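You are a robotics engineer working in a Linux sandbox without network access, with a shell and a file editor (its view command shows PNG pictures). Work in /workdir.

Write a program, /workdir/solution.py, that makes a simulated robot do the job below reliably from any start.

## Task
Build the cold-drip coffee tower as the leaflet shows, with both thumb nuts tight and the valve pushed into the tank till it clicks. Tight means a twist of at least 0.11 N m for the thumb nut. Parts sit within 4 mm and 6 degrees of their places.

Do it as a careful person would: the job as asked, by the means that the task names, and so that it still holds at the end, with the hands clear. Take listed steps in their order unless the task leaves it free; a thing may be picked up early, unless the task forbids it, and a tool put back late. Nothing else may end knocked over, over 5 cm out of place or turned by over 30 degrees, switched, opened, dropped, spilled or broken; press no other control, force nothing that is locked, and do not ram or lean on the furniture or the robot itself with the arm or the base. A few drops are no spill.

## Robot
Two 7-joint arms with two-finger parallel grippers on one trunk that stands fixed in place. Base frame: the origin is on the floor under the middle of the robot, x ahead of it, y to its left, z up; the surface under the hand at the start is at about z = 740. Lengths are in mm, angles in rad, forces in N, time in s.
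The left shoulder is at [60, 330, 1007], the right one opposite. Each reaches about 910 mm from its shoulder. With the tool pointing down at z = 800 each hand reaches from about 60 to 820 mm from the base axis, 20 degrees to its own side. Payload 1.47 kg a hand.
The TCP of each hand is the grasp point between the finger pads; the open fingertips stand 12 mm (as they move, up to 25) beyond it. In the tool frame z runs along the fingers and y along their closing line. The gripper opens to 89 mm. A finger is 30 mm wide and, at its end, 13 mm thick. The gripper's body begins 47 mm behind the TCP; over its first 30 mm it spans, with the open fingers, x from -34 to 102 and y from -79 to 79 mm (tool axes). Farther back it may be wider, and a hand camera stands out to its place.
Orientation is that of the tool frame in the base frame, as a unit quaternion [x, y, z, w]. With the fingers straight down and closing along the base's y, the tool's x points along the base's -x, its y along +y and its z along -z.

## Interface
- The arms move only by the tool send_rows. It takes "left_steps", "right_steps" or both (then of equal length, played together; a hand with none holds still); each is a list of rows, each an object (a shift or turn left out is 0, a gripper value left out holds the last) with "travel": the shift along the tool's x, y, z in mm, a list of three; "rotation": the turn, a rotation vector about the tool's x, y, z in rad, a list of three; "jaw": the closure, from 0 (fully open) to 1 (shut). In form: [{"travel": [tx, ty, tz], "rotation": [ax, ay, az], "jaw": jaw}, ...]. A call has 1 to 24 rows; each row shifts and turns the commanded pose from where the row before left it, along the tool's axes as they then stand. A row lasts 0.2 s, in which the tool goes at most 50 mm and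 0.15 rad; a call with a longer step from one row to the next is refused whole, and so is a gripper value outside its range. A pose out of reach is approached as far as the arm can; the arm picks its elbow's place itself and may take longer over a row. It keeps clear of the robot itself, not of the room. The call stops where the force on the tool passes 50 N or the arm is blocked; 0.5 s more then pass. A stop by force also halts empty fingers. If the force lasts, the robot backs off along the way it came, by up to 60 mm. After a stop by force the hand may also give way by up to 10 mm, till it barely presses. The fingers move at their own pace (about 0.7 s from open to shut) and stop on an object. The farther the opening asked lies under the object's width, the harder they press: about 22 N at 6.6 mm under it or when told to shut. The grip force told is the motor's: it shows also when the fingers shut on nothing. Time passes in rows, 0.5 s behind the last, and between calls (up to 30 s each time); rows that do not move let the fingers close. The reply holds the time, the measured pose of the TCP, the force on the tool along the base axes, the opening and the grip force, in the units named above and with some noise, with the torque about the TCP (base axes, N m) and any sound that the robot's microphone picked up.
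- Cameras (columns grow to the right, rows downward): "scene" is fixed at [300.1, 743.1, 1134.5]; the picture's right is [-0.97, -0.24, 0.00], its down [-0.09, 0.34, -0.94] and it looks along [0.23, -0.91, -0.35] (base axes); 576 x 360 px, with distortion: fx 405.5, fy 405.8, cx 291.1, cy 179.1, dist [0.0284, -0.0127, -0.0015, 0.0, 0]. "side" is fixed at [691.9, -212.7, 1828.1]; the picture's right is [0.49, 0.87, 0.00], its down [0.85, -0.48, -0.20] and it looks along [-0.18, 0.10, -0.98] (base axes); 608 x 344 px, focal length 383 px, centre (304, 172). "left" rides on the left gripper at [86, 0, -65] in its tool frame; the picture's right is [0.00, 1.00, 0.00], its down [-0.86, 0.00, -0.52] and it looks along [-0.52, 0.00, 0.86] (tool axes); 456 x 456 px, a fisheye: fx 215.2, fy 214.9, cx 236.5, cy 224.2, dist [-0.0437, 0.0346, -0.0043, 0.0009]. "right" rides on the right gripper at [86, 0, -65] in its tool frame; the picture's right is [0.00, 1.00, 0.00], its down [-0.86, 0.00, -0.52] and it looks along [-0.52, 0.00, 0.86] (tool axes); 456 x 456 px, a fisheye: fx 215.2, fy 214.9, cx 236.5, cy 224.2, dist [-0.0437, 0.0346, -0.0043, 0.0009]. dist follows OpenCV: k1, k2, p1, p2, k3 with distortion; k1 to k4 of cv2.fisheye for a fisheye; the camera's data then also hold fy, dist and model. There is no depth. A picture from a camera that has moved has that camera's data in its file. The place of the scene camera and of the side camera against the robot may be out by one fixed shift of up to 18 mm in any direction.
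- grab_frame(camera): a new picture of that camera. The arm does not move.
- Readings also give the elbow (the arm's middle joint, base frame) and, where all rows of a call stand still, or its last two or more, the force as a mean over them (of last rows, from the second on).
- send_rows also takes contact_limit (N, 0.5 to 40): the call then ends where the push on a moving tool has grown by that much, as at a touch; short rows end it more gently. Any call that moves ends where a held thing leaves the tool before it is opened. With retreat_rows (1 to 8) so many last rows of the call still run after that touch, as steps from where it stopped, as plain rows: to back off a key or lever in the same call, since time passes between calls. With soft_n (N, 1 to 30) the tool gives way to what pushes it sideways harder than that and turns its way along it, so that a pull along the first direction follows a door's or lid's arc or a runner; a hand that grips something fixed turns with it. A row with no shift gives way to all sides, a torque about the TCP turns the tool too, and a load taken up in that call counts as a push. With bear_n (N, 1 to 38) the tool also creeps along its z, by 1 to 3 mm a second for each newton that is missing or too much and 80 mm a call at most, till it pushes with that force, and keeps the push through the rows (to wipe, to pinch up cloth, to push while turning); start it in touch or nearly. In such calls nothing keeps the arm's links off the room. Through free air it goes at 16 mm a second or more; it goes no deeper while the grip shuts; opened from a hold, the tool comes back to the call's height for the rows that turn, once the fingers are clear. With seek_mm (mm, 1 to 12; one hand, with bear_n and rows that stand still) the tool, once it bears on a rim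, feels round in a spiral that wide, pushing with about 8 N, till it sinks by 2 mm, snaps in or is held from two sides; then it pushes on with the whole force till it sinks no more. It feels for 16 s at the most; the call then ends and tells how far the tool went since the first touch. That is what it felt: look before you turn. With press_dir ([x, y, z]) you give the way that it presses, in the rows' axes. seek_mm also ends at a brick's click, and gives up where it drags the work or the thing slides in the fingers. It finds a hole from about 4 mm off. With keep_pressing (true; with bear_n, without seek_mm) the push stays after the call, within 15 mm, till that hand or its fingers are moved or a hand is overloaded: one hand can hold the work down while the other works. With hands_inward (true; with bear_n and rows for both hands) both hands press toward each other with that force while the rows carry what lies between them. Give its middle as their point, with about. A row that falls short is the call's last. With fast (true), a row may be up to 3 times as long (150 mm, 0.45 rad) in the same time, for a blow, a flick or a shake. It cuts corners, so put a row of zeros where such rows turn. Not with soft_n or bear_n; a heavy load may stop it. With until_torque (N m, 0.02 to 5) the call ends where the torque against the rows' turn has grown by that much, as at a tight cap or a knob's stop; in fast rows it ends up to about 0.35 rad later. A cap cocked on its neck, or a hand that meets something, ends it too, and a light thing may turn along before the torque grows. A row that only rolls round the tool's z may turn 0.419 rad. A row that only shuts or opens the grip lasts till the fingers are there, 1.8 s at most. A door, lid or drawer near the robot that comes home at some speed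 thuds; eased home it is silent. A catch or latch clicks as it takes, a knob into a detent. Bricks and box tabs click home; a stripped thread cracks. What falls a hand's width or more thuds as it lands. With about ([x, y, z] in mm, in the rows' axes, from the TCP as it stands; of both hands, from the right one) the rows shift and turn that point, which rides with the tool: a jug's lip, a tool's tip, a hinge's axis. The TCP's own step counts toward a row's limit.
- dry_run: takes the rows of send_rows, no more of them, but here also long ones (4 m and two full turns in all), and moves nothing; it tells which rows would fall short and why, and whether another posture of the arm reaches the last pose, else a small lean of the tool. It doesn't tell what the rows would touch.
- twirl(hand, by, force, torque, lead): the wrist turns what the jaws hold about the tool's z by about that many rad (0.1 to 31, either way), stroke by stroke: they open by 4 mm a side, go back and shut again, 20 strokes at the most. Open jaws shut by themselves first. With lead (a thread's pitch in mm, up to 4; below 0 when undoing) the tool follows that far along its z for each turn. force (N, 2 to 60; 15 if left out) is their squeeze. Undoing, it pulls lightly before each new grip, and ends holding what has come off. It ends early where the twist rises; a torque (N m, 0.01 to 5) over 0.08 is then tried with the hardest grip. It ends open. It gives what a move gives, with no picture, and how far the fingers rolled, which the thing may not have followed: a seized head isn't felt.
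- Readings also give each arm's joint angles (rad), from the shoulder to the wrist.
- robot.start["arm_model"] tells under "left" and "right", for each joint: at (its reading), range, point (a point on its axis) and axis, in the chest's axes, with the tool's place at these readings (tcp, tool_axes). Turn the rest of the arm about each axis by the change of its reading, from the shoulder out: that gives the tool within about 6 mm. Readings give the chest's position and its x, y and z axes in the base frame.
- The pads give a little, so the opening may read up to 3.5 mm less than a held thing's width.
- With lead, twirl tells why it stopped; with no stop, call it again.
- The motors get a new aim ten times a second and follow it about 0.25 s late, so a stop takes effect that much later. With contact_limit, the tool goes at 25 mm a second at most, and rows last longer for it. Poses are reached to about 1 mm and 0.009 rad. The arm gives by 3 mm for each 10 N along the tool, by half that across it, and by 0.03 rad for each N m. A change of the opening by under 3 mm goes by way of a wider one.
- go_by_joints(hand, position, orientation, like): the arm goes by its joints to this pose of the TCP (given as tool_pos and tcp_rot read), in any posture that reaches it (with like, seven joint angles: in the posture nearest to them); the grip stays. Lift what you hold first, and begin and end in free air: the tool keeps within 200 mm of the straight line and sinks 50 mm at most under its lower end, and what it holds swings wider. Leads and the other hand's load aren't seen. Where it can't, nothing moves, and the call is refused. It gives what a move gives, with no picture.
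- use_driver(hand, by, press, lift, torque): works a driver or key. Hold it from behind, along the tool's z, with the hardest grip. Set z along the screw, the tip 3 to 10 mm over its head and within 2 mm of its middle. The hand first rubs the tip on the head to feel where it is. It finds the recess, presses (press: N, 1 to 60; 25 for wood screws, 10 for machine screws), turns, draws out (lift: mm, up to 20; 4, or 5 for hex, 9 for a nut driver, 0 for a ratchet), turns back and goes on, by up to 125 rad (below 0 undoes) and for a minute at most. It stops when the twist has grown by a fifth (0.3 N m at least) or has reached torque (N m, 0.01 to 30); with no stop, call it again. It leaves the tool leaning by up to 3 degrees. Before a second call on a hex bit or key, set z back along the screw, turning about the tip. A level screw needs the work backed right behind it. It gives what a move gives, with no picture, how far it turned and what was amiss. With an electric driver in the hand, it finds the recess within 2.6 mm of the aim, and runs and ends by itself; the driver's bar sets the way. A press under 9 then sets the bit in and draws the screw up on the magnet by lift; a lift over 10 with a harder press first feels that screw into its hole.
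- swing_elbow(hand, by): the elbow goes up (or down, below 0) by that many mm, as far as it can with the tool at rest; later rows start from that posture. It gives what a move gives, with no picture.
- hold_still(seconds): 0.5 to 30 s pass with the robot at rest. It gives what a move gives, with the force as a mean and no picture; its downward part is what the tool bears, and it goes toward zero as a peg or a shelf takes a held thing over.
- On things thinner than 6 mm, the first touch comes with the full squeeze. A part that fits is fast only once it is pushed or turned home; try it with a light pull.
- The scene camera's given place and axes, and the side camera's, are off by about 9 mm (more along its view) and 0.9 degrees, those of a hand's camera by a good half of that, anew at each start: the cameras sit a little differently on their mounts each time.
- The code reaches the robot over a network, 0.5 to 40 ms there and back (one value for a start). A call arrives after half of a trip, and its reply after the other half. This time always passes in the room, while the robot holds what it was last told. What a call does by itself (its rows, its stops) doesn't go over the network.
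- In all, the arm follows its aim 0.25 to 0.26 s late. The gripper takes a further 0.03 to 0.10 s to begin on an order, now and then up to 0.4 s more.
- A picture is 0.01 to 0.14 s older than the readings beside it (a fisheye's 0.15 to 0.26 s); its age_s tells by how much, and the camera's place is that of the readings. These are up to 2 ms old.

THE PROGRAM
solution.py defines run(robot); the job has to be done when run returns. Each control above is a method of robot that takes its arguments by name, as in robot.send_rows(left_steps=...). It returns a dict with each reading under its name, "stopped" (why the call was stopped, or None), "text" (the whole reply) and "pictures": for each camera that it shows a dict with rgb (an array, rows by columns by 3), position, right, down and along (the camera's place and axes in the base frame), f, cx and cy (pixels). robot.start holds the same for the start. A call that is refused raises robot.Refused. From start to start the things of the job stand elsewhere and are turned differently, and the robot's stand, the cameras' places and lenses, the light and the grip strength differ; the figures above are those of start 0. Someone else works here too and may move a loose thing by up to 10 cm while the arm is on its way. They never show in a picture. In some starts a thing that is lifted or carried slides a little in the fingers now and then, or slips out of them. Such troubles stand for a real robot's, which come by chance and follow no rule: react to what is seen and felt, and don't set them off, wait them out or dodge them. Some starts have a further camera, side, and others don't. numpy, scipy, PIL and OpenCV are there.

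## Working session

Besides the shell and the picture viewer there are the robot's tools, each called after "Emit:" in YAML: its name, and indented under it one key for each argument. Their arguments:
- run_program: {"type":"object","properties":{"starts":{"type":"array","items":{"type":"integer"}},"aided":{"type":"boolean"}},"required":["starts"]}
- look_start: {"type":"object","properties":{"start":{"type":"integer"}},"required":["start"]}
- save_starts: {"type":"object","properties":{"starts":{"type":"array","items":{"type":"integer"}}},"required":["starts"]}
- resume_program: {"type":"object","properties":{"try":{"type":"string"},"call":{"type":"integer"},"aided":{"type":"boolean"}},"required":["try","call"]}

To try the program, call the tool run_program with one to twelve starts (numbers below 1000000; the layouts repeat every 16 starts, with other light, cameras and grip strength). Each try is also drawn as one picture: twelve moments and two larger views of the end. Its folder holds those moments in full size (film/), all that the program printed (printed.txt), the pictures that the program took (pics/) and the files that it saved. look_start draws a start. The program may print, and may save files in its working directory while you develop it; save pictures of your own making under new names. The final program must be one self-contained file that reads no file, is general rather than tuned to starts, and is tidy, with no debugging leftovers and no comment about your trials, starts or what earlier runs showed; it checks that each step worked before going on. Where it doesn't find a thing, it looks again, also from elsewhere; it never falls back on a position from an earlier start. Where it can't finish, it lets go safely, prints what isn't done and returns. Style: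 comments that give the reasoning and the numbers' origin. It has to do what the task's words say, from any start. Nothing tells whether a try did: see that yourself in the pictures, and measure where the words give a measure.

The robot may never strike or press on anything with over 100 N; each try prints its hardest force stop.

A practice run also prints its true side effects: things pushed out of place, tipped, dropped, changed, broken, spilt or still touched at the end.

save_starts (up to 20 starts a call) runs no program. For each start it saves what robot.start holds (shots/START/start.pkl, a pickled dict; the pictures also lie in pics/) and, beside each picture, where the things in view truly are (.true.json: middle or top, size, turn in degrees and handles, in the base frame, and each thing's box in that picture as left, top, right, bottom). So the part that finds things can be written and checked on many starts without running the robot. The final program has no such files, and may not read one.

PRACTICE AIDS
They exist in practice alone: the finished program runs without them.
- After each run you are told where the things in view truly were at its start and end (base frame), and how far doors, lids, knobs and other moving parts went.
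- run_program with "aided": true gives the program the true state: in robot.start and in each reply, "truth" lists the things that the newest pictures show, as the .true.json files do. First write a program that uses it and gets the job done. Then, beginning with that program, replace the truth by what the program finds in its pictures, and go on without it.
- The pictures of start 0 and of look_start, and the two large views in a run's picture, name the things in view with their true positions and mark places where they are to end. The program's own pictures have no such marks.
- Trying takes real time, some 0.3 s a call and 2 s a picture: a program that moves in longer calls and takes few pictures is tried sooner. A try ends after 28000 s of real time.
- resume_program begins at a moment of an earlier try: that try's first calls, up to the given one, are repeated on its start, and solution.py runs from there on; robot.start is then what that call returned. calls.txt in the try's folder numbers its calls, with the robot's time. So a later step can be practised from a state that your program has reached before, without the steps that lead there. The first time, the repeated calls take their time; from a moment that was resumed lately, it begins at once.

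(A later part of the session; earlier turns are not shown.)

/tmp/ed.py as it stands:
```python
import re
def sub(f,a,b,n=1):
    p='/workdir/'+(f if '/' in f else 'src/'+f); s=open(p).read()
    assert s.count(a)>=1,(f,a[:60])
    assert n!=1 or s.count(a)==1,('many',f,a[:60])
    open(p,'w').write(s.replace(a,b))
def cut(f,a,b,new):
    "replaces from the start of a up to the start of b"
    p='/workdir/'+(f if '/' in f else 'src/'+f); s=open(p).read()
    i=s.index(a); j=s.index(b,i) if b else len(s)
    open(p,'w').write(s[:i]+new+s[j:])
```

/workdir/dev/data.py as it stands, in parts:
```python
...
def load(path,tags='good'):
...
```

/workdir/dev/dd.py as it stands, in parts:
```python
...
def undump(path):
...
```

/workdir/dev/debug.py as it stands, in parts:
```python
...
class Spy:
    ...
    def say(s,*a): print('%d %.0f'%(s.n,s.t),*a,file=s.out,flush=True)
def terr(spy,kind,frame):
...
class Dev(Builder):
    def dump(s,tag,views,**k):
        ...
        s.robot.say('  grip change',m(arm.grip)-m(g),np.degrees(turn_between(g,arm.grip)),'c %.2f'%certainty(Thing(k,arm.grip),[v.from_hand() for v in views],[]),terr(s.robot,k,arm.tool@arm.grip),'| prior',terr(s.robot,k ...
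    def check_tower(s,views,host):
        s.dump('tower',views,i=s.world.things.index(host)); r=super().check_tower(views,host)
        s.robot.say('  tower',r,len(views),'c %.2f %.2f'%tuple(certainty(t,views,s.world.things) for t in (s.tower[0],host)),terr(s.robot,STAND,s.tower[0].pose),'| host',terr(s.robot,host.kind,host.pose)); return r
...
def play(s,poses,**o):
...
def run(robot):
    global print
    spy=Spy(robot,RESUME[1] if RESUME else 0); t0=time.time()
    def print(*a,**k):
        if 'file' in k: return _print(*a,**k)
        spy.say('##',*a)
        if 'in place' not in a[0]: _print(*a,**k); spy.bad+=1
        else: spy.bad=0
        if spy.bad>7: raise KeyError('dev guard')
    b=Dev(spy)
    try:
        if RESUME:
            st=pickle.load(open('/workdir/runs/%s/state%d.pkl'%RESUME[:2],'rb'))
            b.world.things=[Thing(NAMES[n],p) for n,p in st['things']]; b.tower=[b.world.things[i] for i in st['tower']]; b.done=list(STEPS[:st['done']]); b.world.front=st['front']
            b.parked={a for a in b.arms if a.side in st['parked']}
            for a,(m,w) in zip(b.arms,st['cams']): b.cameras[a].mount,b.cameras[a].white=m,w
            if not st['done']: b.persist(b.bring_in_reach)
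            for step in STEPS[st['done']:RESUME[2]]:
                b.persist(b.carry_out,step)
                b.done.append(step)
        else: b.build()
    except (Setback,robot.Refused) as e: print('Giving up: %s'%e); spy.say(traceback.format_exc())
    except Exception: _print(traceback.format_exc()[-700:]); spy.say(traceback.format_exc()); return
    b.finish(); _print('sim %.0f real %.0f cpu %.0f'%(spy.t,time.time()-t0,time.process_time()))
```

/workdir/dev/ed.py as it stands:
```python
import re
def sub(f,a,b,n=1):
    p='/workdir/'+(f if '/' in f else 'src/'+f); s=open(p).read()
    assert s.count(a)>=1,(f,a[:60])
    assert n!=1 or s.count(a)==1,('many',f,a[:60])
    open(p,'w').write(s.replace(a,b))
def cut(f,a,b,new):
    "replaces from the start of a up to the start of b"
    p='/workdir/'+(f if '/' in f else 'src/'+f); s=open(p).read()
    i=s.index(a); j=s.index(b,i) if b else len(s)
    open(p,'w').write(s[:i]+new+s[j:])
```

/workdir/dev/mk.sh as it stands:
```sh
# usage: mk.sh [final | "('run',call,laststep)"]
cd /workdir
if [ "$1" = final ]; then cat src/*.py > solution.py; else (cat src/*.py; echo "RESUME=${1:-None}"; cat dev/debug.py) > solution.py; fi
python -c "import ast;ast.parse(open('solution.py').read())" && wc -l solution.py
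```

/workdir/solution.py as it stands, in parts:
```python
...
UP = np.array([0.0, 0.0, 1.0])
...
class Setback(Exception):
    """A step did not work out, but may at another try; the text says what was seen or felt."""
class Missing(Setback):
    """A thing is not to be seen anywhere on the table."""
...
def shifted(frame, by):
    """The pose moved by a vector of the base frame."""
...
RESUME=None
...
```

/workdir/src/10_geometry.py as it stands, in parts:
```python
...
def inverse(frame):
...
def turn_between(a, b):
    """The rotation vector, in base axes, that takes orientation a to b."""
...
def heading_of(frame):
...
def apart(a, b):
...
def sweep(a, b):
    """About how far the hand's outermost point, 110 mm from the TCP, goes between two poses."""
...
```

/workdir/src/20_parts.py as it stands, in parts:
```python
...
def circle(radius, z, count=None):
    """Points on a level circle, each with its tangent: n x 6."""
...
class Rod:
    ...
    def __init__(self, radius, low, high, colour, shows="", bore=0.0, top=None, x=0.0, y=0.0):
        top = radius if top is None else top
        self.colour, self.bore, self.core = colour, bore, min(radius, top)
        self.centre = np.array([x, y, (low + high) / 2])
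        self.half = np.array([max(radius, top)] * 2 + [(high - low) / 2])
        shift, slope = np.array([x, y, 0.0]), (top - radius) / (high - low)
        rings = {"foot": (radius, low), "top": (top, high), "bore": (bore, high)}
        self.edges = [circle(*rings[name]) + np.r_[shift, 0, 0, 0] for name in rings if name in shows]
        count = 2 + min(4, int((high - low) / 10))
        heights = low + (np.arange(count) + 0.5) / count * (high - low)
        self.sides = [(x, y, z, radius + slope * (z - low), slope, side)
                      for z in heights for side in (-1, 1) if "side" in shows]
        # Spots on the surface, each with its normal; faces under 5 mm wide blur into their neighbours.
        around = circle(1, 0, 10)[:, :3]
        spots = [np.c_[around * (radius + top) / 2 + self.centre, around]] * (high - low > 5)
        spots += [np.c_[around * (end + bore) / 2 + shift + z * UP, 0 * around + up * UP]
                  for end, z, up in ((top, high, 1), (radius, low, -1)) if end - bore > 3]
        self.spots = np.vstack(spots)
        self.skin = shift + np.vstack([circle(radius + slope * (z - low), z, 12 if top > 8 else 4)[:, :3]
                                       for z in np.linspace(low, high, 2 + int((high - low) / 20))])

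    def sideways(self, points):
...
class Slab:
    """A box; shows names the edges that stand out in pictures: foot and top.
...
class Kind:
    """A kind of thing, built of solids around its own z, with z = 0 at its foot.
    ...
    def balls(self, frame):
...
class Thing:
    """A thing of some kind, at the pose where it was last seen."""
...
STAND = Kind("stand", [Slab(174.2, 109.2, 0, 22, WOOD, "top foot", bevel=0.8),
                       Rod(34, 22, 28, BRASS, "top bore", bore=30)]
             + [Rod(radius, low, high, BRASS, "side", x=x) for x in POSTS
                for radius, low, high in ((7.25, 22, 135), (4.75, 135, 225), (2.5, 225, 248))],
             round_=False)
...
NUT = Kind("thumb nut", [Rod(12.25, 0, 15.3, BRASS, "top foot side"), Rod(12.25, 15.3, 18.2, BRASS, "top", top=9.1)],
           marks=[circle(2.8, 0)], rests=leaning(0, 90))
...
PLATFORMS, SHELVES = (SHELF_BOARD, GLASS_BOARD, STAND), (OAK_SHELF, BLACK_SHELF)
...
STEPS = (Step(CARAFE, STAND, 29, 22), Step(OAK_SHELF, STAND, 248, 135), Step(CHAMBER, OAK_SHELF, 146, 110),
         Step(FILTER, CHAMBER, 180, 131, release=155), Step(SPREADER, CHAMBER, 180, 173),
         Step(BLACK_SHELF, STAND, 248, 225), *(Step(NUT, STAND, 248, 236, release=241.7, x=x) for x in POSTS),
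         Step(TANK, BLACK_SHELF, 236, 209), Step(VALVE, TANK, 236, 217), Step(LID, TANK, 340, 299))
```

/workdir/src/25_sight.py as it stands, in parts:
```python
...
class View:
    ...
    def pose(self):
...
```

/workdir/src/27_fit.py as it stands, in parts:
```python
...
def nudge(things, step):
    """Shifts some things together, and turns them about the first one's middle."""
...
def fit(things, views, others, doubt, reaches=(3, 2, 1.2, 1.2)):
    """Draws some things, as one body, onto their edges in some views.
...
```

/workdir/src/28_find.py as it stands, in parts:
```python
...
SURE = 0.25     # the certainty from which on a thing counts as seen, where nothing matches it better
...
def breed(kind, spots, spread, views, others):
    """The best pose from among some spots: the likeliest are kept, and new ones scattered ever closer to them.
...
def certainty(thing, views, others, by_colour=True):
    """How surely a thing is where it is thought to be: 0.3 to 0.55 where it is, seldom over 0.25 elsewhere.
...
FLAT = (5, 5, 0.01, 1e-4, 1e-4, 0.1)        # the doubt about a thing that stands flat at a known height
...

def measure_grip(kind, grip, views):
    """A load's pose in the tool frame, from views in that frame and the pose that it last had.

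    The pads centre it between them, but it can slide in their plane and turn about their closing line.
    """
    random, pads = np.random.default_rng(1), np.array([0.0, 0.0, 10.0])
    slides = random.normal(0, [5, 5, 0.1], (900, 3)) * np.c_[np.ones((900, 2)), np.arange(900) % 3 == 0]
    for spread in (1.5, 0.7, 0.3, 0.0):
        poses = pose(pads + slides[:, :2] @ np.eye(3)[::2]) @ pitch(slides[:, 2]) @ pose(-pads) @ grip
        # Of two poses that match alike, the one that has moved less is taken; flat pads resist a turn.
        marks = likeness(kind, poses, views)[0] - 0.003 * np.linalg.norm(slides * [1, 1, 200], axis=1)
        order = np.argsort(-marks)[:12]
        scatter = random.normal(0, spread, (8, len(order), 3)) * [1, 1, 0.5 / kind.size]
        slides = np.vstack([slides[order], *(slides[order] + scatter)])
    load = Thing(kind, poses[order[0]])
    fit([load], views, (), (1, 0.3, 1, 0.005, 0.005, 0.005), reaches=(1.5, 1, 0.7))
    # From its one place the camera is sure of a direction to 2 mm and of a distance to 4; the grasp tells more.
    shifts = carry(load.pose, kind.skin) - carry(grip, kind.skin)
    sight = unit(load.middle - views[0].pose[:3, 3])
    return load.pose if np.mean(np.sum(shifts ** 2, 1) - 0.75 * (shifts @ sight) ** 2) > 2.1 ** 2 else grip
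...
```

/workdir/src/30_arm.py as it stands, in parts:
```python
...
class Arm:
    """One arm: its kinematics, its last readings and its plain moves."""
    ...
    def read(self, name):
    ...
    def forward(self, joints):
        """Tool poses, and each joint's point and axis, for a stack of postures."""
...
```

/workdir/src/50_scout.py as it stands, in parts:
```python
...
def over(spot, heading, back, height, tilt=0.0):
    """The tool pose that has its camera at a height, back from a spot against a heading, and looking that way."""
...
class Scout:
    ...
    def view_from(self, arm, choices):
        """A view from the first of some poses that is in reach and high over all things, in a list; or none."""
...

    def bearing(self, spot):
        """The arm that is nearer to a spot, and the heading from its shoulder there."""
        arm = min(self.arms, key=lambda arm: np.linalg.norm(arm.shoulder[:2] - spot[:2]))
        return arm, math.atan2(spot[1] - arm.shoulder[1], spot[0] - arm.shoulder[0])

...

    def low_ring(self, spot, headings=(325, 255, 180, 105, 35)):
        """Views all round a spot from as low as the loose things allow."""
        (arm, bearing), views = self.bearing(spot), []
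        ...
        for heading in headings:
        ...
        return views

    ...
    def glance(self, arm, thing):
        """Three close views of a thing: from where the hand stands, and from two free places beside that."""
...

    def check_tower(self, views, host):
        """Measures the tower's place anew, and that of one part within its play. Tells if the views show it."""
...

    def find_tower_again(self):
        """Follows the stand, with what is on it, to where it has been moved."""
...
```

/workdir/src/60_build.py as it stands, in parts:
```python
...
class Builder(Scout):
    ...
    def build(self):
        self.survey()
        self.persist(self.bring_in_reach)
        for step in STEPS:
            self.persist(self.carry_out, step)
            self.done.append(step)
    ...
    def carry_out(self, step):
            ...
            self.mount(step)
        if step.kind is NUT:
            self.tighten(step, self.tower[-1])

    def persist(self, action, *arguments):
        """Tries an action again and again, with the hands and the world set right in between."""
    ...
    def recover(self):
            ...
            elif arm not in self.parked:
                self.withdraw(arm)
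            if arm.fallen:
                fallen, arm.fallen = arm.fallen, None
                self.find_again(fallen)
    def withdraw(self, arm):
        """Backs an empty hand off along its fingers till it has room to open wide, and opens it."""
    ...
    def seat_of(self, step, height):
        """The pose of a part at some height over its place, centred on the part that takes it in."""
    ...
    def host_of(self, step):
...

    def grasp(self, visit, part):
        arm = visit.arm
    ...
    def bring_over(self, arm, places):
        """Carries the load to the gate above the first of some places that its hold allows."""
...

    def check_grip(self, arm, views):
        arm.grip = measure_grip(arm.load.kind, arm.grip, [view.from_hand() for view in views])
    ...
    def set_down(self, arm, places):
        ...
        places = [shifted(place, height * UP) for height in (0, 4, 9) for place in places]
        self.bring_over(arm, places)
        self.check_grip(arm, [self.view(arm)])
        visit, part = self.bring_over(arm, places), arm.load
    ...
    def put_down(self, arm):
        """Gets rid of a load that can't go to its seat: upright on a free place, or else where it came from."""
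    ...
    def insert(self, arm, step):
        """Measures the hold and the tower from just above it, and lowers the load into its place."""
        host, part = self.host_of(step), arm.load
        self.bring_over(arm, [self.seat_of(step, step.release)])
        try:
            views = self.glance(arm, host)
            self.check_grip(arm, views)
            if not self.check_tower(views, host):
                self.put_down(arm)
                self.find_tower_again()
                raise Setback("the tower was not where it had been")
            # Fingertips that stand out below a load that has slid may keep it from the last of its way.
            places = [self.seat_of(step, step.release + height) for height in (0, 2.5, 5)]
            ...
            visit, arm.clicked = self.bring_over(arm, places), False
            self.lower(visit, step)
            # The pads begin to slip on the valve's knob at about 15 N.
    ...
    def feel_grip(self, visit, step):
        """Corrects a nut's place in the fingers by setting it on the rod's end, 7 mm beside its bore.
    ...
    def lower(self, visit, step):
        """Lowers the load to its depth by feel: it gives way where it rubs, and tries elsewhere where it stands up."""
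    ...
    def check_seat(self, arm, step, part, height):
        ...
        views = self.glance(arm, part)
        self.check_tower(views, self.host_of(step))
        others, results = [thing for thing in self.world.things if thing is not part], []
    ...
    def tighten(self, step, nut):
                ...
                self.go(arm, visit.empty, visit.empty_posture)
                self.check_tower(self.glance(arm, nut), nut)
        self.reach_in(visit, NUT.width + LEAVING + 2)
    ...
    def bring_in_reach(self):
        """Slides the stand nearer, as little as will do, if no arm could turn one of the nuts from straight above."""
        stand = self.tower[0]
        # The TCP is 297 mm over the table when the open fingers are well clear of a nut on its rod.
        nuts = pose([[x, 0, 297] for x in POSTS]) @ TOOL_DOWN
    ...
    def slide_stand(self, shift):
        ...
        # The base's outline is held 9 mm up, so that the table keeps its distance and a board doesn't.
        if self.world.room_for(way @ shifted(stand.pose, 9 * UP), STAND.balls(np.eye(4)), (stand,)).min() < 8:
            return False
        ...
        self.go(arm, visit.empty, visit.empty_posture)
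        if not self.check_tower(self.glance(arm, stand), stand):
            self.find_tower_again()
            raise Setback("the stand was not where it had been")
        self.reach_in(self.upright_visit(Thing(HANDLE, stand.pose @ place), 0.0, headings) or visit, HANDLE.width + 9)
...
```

```bash
cd /workdir; cat dev/g1.py | head -30; head -30 dev/data.py; cat > dev/h1.py <<'EOF'
exec(open("/workdir/dev/g1.py").read().rsplit("if __name__",1)[0])
def frame_kind(tower):
    return Kind("tower", STAND.solids + [Slab(168,58,st.seat,st.seat+11,st.kind.key.colour,"top foot") for st in STEPS[:len(tower)-1] if st.kind in SHELVES], round_=False)
def stats(tower,views,things):
    c=[certainty(t,views,things,False) for t in tower]
    k=frame_kind(tower); rest=[t for t in things if t not in tower or t.kind not in (STAND,*SHELVES)]
    return [max(c),np.mean(c),max(x for x,t in zip(c,tower) if t.kind in (STAND,*SHELVES)),certainty(Thing(k,tower[0].pose),views,rest,False),certainty(Thing(k,tower[0].pose),views,rest,True)]
if __name__=='__main__':
  rnd=np.random.default_rng(0); A=[];B=[]
  for f in sorted(f for p in sys.argv[1:] for f in glob.glob('/workdir/runs/%s/d*_tower.pkl'%p)):
    d,views,things=undump(f)
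    if len(things)!=len(d['things']): continue
    tower=[things[i] for i in d['tower']]
    T=[t for v in views for t in v.truth if t['name']=='drip stand']
    if not T or np.linalg.norm(tower[0].middle-T[0]['centre'])>5: continue
    fit(tower,views,things,FLAT,reaches=(5,3,2,1.2,1.2)); a=stats(tower,views,things); A.append(a); P=[t.pose for t in tower]
    if min(a[0],a[3])<.27: print(f[14:],len(tower),np.round(a,2).tolist())
    for _ in range(2):
        for t,p in zip(tower,P): t.pose=p
        an=rnd.uniform(0,6.3); r=rnd.uniform(8,40)
        nudge(tower,np.array([r*math.cos(an),r*math.sin(an),0,0,0,rnd.normal(0,.1)])); fit(tower,views,things,FLAT,reaches=(5,3,2,1.2,1.2))
        if apart(tower[0].pose,P[0])>4: B.append(stats(tower,views,things))
  np.set_printoptions(precision=2)
  print(len(A),len(B)); print(np.percentile(A,[0,2,10,50],axis=0)); print(np.percentile(B,[50,90,98,100],axis=0))
EOF
export OMP_NUM_THREADS=1 OPENBLAS_NUM_THREADS=1; (python dev/h1.py '022_start1*' > /tmp/a1 2>&1 &  python dev/h1.py '022_start2*' > /tmp/a2 2>&1; wait); cat /tmp/a1 /tmp/a2
```

```text
exec(open('/workdir/dev/dd.py').read())
def grips():
    out=[]
    for f in sorted(glob.glob('/workdir/runs/0[2-9]*/d*_grip.pkl')):
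        d=pickle.load(open(f,'rb')); r=d['views'][0]
        if r.get('load'):
            k=NAMES[r['load'][0]]; P=r['tool']@r['load'][1]; m=P[:3,:3]@k.middle+P[:3,3]
            c=[t for t in r['truth'] if NAMES.get(t['name']) is k]
            if c:
                t=min(c,key=lambda t:np.linalg.norm(m-t['centre'])); e=r['tool'][:3,:3].T@(m-t['centre'])
                out.append((f,k,e,lean_of(P)-t['tilt']))
    return out
def crop(v,th,size=420,dots=True):
    p=v.pixels(carry(th.pose,th.kind.skin)); c=(p.min(0)+p.max(0))/2; h=(p.max(0)-p.min(0)).max()/2+12
    g=(np.arange(size)-size/2+.5)*2*h/size; uv=np.dstack(np.meshgrid(g+c[0],g+c[1])).astype(np.float32)
    im=cv2.remap(np.clip(v.rgb/v.camera.white*210,0,255).astype(np.uint8),uv,None,cv2.INTER_CUBIC)
    e=carry(inverse(th.pose),v.pose[None,:3,3]); o,sh=th.kind.outline(e[None]); ok=sh[0]&~th.kind.hides(o[0,:,:3],e)
    P=carry(th.pose,o[0,ok,:3]); fr=v.cells(P)[2]
    for q,f in zip(v.pixels(P),fr):
        if dots: cv2.circle(im,tuple(int(x) for x in (q-c)/(2*h)*size+size/2),1,(0,255,0) if f else (255,0,255),-1)
    return im
if __name__=='__main__':
    G=grips(); rows=[]
    for name in sys.argv[1:]:
        g=[x for x in G if name in x[1].name and np.linalg.norm(x[2])<1.5][:3]; row=[]
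        for i,(f,k,e,a) in enumerate((g*3)[:3]):
            print(f,e); d,views,things=undump(f); v=views[i%len(views)]; row.append(crop(v.from_hand(),v.load))
        rows.append(row)
    sheet('a',rows)
"loads the src modules and the survey data"
import sys,pickle,glob,time,os
for f in sorted(glob.glob('/workdir/src/*.py')): exec(compile(open(f).read(),f,'exec'))
cv2.setNumThreads(1)
np.set_printoptions(precision=2,suppress=True,linewidth=200)
def save(n,rgb,gain=1.0): cv2.imwrite('/workdir/view/'+n+'.png',np.clip(rgb[...,::-1]*gain,0,255).astype(np.uint8))
SURVEYS=sorted(glob.glob('/workdir/runs/01[34]*/survey.pkl'))
NAMES={'drip stand':STAND,'small carafe':CARAFE,'oak shelf':OAK_SHELF,'grounds chamber':CHAMBER,'filter disc':FILTER,'drip spreader':SPREADER,'black shelf':BLACK_SHELF,'thumb nut':NUT,'water tank':TANK,'drip valve':VALVE,'tank lid':LID,'glassware board':GLASS_BOARD,'shelf board':SHELF_BOARD,'tower leaflet':LEAFLET,'scrap tray':TRAY}
def views_of(log):
    cams={}; views=[]
    for r in log:
        s=r.get('side') or list(r['pictures'])[0]; p=r['pictures'][s]; rd=r['readings']
        if s not in cams: cams[s]=Camera(p)
        v=View(cams[s],p,pose(rd[s+'_tool_pos'],Rotation.from_quat(rd[s+'_tcp_rot']).as_rotvec()),rd[s+'_finger_gap']); v.tag=r.get('tag'); v.truth=r['truth']; v.side=s; views.append(v)
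    return cams,views
def true_thing(t):
    k=NAMES[t['name']]; a=math.radians(t['yaw'])
    if k is LEAFLET:
        T=pose([*t['centre'][:2],740],[0,0,a])@pose([0,-96.5,0],[math.pi/3,0,0])
    else: T=pose([*t['centre'][:2],t['foot_top_z'][0]],[0,0,a+(math.pi/2 if k in (GLASS_BOARD,SHELF_BOARD,TRAY) else 0)])
    th=Thing(k,T); th.t=t; return th
def true_things(views):
    out={}
    for v in views:
        for t in v.truth:
            if t['name'] not in NAMES: continue
            key=t['name'] if t['name']!='thumb nut' else (round(t['centre'][0]/8),round(t['centre'][1]/8))
            out.setdefault(key,true_thing(t))
    return list(out.values())
def load(path,tags='good'):
022_start16/d014_tower.pkl 3 [0.39, 0.32, 0.37, 0.26, 0.26]
022_start16/d022_tower.pkl 5 [0.44, 0.34, 0.36, 0.25, 0.25]
022_start16/d027_tower.pkl 6 [0.3, 0.14, 0.2, 0.18, 0.18]
022_start16/d038_tower.pkl 8 [0.43, 0.23, 0.34, 0.16, 0.16]
022_start16/d050_tower.pkl 11 [0.46, 0.18, 0.09, 0.0, 0.0]
022_start16/d056_tower.pkl 11 [0.47, 0.24, 0.35, 0.2, 0.2]
022_start18/d030_tower.pkl 7 [0.38, 0.23, 0.35, 0.19, 0.19]
022_start18/d041_tower.pkl 9 [0.48, 0.18, 0.34, 0.24, 0.24]
022_start19/d032_tower.pkl 7 [0.38, 0.19, 0.29, 0.16, 0.16]
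022_start19/d033_tower.pkl 8 [0.38, 0.17, 0.31, 0.23, 0.23]
022_start19/d050_tower.pkl 11 [0.46, 0.22, 0.34, 0.17, 0.17]
73 146
[[0.3  0.14 0.09 0.   0.  ]
 [0.34 0.16 0.24 0.16 0.16]
 [0.38 0.21 0.34 0.23 0.23]
 [0.44 0.29 0.42 0.38 0.38]]
[[0.17 0.08 0.14 0.12 0.08]
 [0.26 0.15 0.22 0.19 0.18]
 [0.33 0.2  0.27 0.24 0.21]
 [0.36 0.28 0.29 0.27 0.27]]
022_start23/d023_tower.pkl 5 [0.46, 0.33, 0.35, 0.27, 0.27]
022_start25/d022_tower.pkl 5 [0.44, 0.34, 0.37, 0.26, 0.26]
022_start25/d028_tower.pkl 6 [0.38, 0.17, 0.22, 0.21, 0.21]
022_start26/d024_tower.pkl 5 [0.41, 0.3, 0.29, 0.23, 0.23]
022_start26/d029_tower.pkl 6 [0.32, 0.17, 0.25, 0.22, 0.22]
60 120
[[0.32 0.12 0.22 0.21 0.21]
 [0.34 0.17 0.26 0.22 0.22]
 [0.39 0.24 0.35 0.29 0.29]
 [0.43 0.34 0.41 0.39 0.39]]
[[0.17 0.08 0.15 0.12 0.09]
 [0.27 0.17 0.24 0.21 0.2 ]
 [0.29 0.23 0.29 0.27 0.25]
 [0.35 0.3  0.35 0.31 0.3 ]]
```

```bash
cd /workdir; cat > dev/h2.py <<'EOF'
exec(open("/workdir/dev/h1.py").read().rsplit("if __name__",1)[0])
def mark(tower,views,things): return max(certainty(t,views,things,False) for t in tower)
def seek(tower,views,others,N):
    kind=frame_kind(tower); random=np.random.default_rng(1)
    hint=np.r_[tower[0].pose[:2,3],heading_of(tower[0].pose),0,0,0]
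    spots=hint+random.normal(0,[55,55,.3,0,0,0],(N,6))
    for spread in (8,2.5):
        fr,e=breed(kind,spots,np.tile([spread,spread,spread/100,0,0,0],(25,1)),views,others)
        spots=np.r_[fr[:2,3],heading_of(fr),0,0,0]+random.normal(0,[5,5,.04,0,0,0],(200,6))
    return fr
if __name__=='__main__':
  rnd=np.random.default_rng(0); R=[]
  for f in sorted(f for p in sys.argv[2:] for f in glob.glob('/workdir/runs/%s/d*_tower.pkl'%p))[::2]:
    d,views,things=undump(f)
    if len(things)!=len(d['things']): continue
    tower=[things[i] for i in d['tower']]; others=[t for t in things if t not in tower]
    T=[t for v in views for t in v.truth if t['name']=='drip stand']
    if not T or np.linalg.norm(tower[0].middle-T[0]['centre'])>5: continue
    P=tower[0].pose; an=rnd.uniform(0,6.3); r=rnd.uniform(15,100)
    nudge(tower,np.array([r*math.cos(an),r*math.sin(an),0,0,0,rnd.uniform(-.45,.45)])); t0=time.time()
    move=seek(tower,views,others,int(sys.argv[1]))@inverse(tower[0].pose)
    for t in tower: t.pose=move@t.pose
    fit(tower,views,things,FLAT,reaches=(5,3,2,1.2,1.2)); e=sweep(tower[0].pose,P); m=mark(tower,views,things); R.append((e,m,time.time()-t0))
    if e>4: print(f[14:],len(tower),'r %.0f e %.0f m %.2f'%(r,e,m))
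  R=np.array(R); print(len(R),(R[:,0]<4).mean(),R[:,2].mean())
EOF
export OMP_NUM_THREADS=1 OPENBLAS_NUM_THREADS=1; (python dev/h2.py 2000 '022_start1*' > /tmp/a1 2>&1 &  python dev/h2.py 2000 '022_start2*' > /tmp/a2 2>&1; wait); cat /tmp/a1 /tmp/a2
```

```text
022_start18/d027_tower.pkl 6 r 28 e 6 m 0.28
37 0.972972972972973 3.559526694787515
022_start26/d029_tower.pkl 6 r 68 e 6 m 0.31
30 0.9666666666666667 3.6070866107940676
```

```bash
cd /workdir; sed -n '622,634p' runs/022_start16/calls.txt | cut -c1-400; ls runs/022_start16 | grep -v -e pkl | head
```

```text
622 1364.2 s send_rows
623 1365.2 s send_rows
624 1367.3 s send_rows
625 1368.7 s send_rows
626 1369.8 s send_rows
627 1374.3 s send_rows
628 1378.2 s send_rows
629 1379.3 s send_rows
630 1383.9 s send_rows
631 1388.0 s send_rows
632 1389.0 s hold_still
633 1389.0 s grab_frame
634 1390.8 s send_rows
calls.txt
film
film.png
log.txt
pics
printed.txt
solution.py
```

```bash
cd /workdir; ls shots | head -30; cat > /tmp/k1.py <<'EOF'
exec(open('/workdir/dev/data.py').read())
st=pickle.load(open(sorted(glob.glob('/workdir/shots/*/start.pkl'))[0],'rb'))
class R: start=st
a=Arm(R,'right',dict(st)); print(a.low,a.high)
T,p,_=a.forward(np.array([[0.08,0.11,0.35,1.57,-0.03,1.48,-1.92],[0.39,0.09,0.01,1.56,0,1.49,-1.95]])); print(T[:,:3,3],turn_between(T[0],T[1]),p[:,3],p[:,4])
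EOF
python /tmp/k1.py; grep -h astray runs/02[12]*/log.txt | awk '$NF>7' | head -20
```

```text
0
1
10
11
12
13
14
15
2
3
4
5
6
7
8
9
[-3.05 -2.02 -3.05 -0.05 -3.05 -1.66 -3.05] [3.05 2.06 3.05 3.16 3.05 3.11 3.05]
[[ 523.05 -129.61 1086.98]
 [ 523.06 -134.02 1097.42]] [-0.   -0.02 -0.  ] [[ 139.68 -305.48 1292.75]
 [ 132.7  -299.54 1294.03]] [[ 457.5  -161.98 1334.67]
 [ 452.83 -164.03 1344.12]]
141 290     astray right [ 0.41  0.87  0.42  1.12 -0.38  1.24 -0.78] [ 0.36  0.19  0.03  1.62 -0.01  1.33 -1.28] 275.1
629 1379     astray right [ 0.08  0.11  0.35  1.57 -0.03  1.48 -1.92] [ 0.39  0.09  0.01  1.56 -0.    1.49 -1.95] 12.5
142 285     astray left [ 0.04  0.56  0.34  1.83 -0.25  0.81 -1.06] [ 0.68  0.41  0.07  1.32 -0.03  1.42 -2.25] 478.8
330 600     astray left [ 0.24  0.64  0.04  1.64 -0.03  0.87 -2.06] [ 0.68  0.43  0.05  1.29 -0.02  1.42 -2.26] 425.1
380 688     astray left [ 0.47  0.75 -0.25  1.43  0.2   0.99  1.49] [-0.35 -0.74 -0.14  2.18 -0.09  1.69 -1.51] 863.7
```

```bash
cd /workdir; cat > /tmp/e2.py <<'EOF'
exec(open('/workdir/dev/ed.py').read())
sub('20_parts.py','''        self.skin = shift + np.vstack([circle(radius + slope * (z - low), z, 12 if top > 8 else 4)[:, :3]
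                                       for z in np.linspace(low, high, 2 + int((high - low) / 20))])
''','''        self.skin = shift + np.vstack([circle(radius + slope * (z - low), z, 12 if top > 8 else 4)[:, :3]
                                       for z in np.linspace(low, high, 2 + int((high - low) / 20))] + [low * UP])
''')
sub('28_find.py','''def measure_grip(kind''','''def match_tower(tower, frame, views, others):
    """Fits a copy of the tower to its edges, from some pose of the stand on: (certainty, the stand)."""
    trial = [Thing(thing.kind, frame @ inverse(tower[0].pose) @ thing.pose) for thing in tower]
    fit(trial, views, trial + others, FLAT, reaches=(5, 3, 2, 1.2, 1.2))
    # The lower parts may be hidden or in shadow, so it is enough that one part shows well.
    return max(certainty(thing, views, trial + others, by_colour=False) for thing in trial), trial[0]


def find_tower(tower, views, others):
    """The best match for the tower within about 10 cm and 30 degrees of where it was: (certainty, the stand)."""
    known = match_tower(tower, tower[0].pose, views, others)
    if known[0] > 0.38:     # some parts of a tower that stands a little aside still match up to 0.36
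        return known
    shelves = [Slab(168, 58, step.seat, step.seat + 11, step.kind.key.colour, "top foot")
               for step in STEPS[:len(tower) - 1] if step.kind in SHELVES]
    kind, frame = Kind("tower", STAND.solids + shelves, round_=False), tower[0].pose
    random, scale = np.random.default_rng(1), np.array([1, 1, 0.007, 0, 0, 0])
    for scatter, count, spread in (55, 2000, 8), (5, 200, 2.5):
        spots = np.r_[frame[:2, 3], heading_of(frame), 0, 0, 0] + random.normal(0, scatter * scale, (count, 6))
        frame = breed(kind, spots, np.tile(spread * scale, (25, 1)), views, others)[0]
    mark, stand = match_tower(tower, frame, views, others)
    return (mark, stand) if 0.85 * mark > known[0] else known


def measure_grip(kind''')
f='50_scout.py'
cut(f,'    def check_tower(self',None,'''    def check_tower(self, arm, views, host):
        """Measures the tower's place anew, and that of one part within its play. Tells if it is about where it was."""
        stand, loose = self.tower[0], [thing for thing in self.world.things if thing not in self.tower]
        mark, seen = find_tower(self.tower, views, loose)
        if mark < SURE:
            views = self.high_ring(stand.middle, arm)
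            mark, seen = find_tower(self.tower, views, loose)
        if mark < SURE:
            raise Missing(STAND)
        stayed, move = sweep(stand.pose, seen.pose) < 12, seen.pose @ inverse(stand.pose)
        for thing in self.tower:
            thing.pose = move @ thing.pose
        if host is not stand:
            fit([host], views, self.world.things, (1, 1, 0.3, 0.01, 0.01, 0.01), reaches=(1.5, 1.2, 1))
        return stayed

    def check_stand(self):
        stand = self.tower[0]
        self.check_tower(None, self.high_ring(stand.middle), stand)
''')
cut(f,'    def bearing(self','    def low_ring','''    def bearing(self, spot, arm=None):
        """An arm, if none is given the one nearer to a spot, and the heading from its shoulder there."""
        arm = arm or min(self.arms, key=lambda arm: np.linalg.norm(arm.shoulder[:2] - spot[:2]))
        return arm, math.atan2(spot[1] - arm.shoulder[1], spot[0] - arm.shoulder[0])

    def high_ring(self, spot, arm=None):
        """Six views all round a spot from above everything. Their tilts differ, which the calibration needs."""
        (arm, bearing), views = self.bearing(spot, arm), []
        for heading, tilt, back in (30, 15, 200), (90, -15, 110), (150, 0, 140), (210, -15, 100), (270, 15, 190), (330, 0, 170):
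            tool = over(spot, bearing + math.radians(heading), back, 0.0, tilt)
            views += self.view_from(arm, [shifted(tool, (height - tool[2, 3]) * UP) for height in (1060, 1085, 1120)])
        return views

''')
f='60_build.py'
sub(f,'''            views = self.glance(arm, host)
            self.check_grip(arm, views)
            if not self.check_tower(views, host):
                self.put_down(arm)
                self.find_tower_again()
                raise Setback("the tower was not where it had been")
''','''            for _ in range(2):
                self.bring_over(arm, places)
                views = self.glance(arm, host)
                self.check_grip(arm, views)
                if self.check_tower(arm, views, host):
                    break
''')
sub(f,'''        self.bring_over(arm, [self.seat_of(step, step.release)])
        try:
''','''        try:
''')
sub(f,'''                self.bring_over(arm, places)
                views = self.glance(arm, host)''','''                self.bring_to_tower(arm, step)
                views = self.glance(arm, host)''')
cut(f,'''            # Fingertips that stand out below a load that has slid may keep it from''','''            self.lower(visit, step)''','''            if step.kind is NUT:
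                self.feel_grip(self.bring_to_tower(arm, step), step)
            visit, arm.clicked = self.bring_to_tower(arm, step), False
''')
sub(f,'''    def check_grip(self''','''    def bring_to_tower(self, arm, step):
        # Fingertips that stand out below a load that has slid may keep it from the last of its way.
        return self.bring_over(arm, [self.seat_of(step, step.release + height) for height in (0, 2.5, 5)])

    def check_grip(self''')
sub(f,'''        host, part = self.host_of(step), arm.load
        try:
''','''        host, part = self.host_of(step), arm.load
        self.bring_to_tower(arm, step)
        try:
''')
sub(f,'''            for _ in range(2):
                self.bring_to_tower(arm, step)
                views = self.glance(arm, host)
                self.check_grip(arm, views)
                if self.check_tower(arm, views, host):
                    break
''','''            for _ in range(2):
                views = self.glance(arm, host)
                self.check_grip(arm, views)
                stayed, visit = self.check_tower(arm, views, host), self.bring_to_tower(arm, step)
                if stayed:
                    break
''')
sub(f,'''                self.feel_grip(self.bring_to_tower(arm, step), step)
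            visit, arm.clicked = self.bring_to_tower(arm, step), False
''','''                self.feel_grip(visit, step)
                visit = self.bring_to_tower(arm, step)
            arm.clicked = False
''')
sub(f,'self.check_tower(views, self.host_of(step))','self.check_tower(arm, views, self.host_of(step))')
sub(f,'self.check_tower(self.glance(arm, nut), nut)','self.check_tower(arm, self.glance(arm, nut), nut)')
sub(f,'''        if not self.check_tower(self.glance(arm, stand), stand):
            self.find_tower_again()
''','''        if not self.check_tower(arm, self.glance(arm, stand), stand):
''')
sub(f,'''        self.withdraw(arm)
        self.find_tower_again()
''','''        self.withdraw(arm)
        self.check_stand()
''')
sub(f,'''        stand = self.tower[0]
        # The TCP is 297''','''        self.check_stand()
        stand = self.tower[0]
        # The TCP is 297''')
d='dev/debug.py'
cut(d,'    def check_tower(s','    def grasp','''    def check_tower(s,arm,views,host):
        s.dump('tower',views,i=s.world.things.index(host)); n=s.robot.n; r=super().check_tower(arm,views,host)
        s.robot.say('  tower',r,len(views),'RING' if s.robot.n>n else '','c %.2f'%max(certainty(t,views,s.world.things,False) for t in s.tower),terr(s.robot,STAND,s.tower[0].pose),'| host',terr(s.robot,host.kind,host.pose)); return r
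''')
EOF
python /tmp/e2.py; bash dev/mk.sh; sed -n '/def insert/,/def feel_grip/p' src/60_build.py; python -m pyflakes solution.py 2>/dev/null | head
```

```text
2154 solution.py
    def insert(self, arm, step):
        """Measures the hold and the tower from just above it, and lowers the load into its place."""
        host, part = self.host_of(step), arm.load
        self.bring_to_tower(arm, step)
        try:
            for _ in range(2):
                views = self.glance(arm, host)
                self.check_grip(arm, views)
                stayed, visit = self.check_tower(arm, views, host), self.bring_to_tower(arm, step)
                if stayed:
                    break
            if step.kind is NUT:
                self.feel_grip(visit, step)
                visit = self.bring_to_tower(arm, step)
            arm.clicked = False
            self.lower(visit, step)
            # The pads begin to slip on the valve's knob at about 15 N.
            for force in (8, 13):
                if step.kind is VALVE and not arm.clicked:
                    arm.feel(shifted(arm.aim, -8 * UP), force)
            self.let_go(visit)
        except Slip as slip:
            print(f"Setback: {slip}; it may have fallen into its place.")
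            self.withdraw(arm)
            part.pose, arm.fallen = self.seat_of(step, step.release), None
        if step.kind is VALVE and not arm.clicked:
            raise Setback("the valve gave no click")

    def feel_grip(self, visit, step):
```

```bash
cd /workdir; cat > /tmp/e3.py <<'EOF'
exec(open('/workdir/dev/ed.py').read())
f='60_build.py'
sub(f,'''        self.check_stand()
        stand = self.tower[0]
        # The TCP is 297''','''        stand = self.tower[0]
        # The TCP is 297''')
sub(f,'''        self.persist(self.bring_in_reach)
        for step in STEPS:
''','''        self.persist(self.check_stand)
        for step in STEPS:
            if step in STEPS[:2]:       # later on, shelves are in the way of the fingers
                self.persist(self.bring_in_reach)
''')
sub(f,'STAND.balls(np.eye(4)), (stand,)).min()','STAND.balls(np.eye(4)), self.tower).min()')
sub('dev/debug.py',"""            if not st['done']: b.persist(b.bring_in_reach)
            for step in STEPS[st['done']:RESUME[2]]:
""","""            for step in STEPS[st['done']:RESUME[2]]:
                if step in STEPS[:2]: b.persist(b.bring_in_reach)
""")
EOF
python /tmp/e3.py; bash dev/mk.sh
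```

```text
2155 solution.py
```

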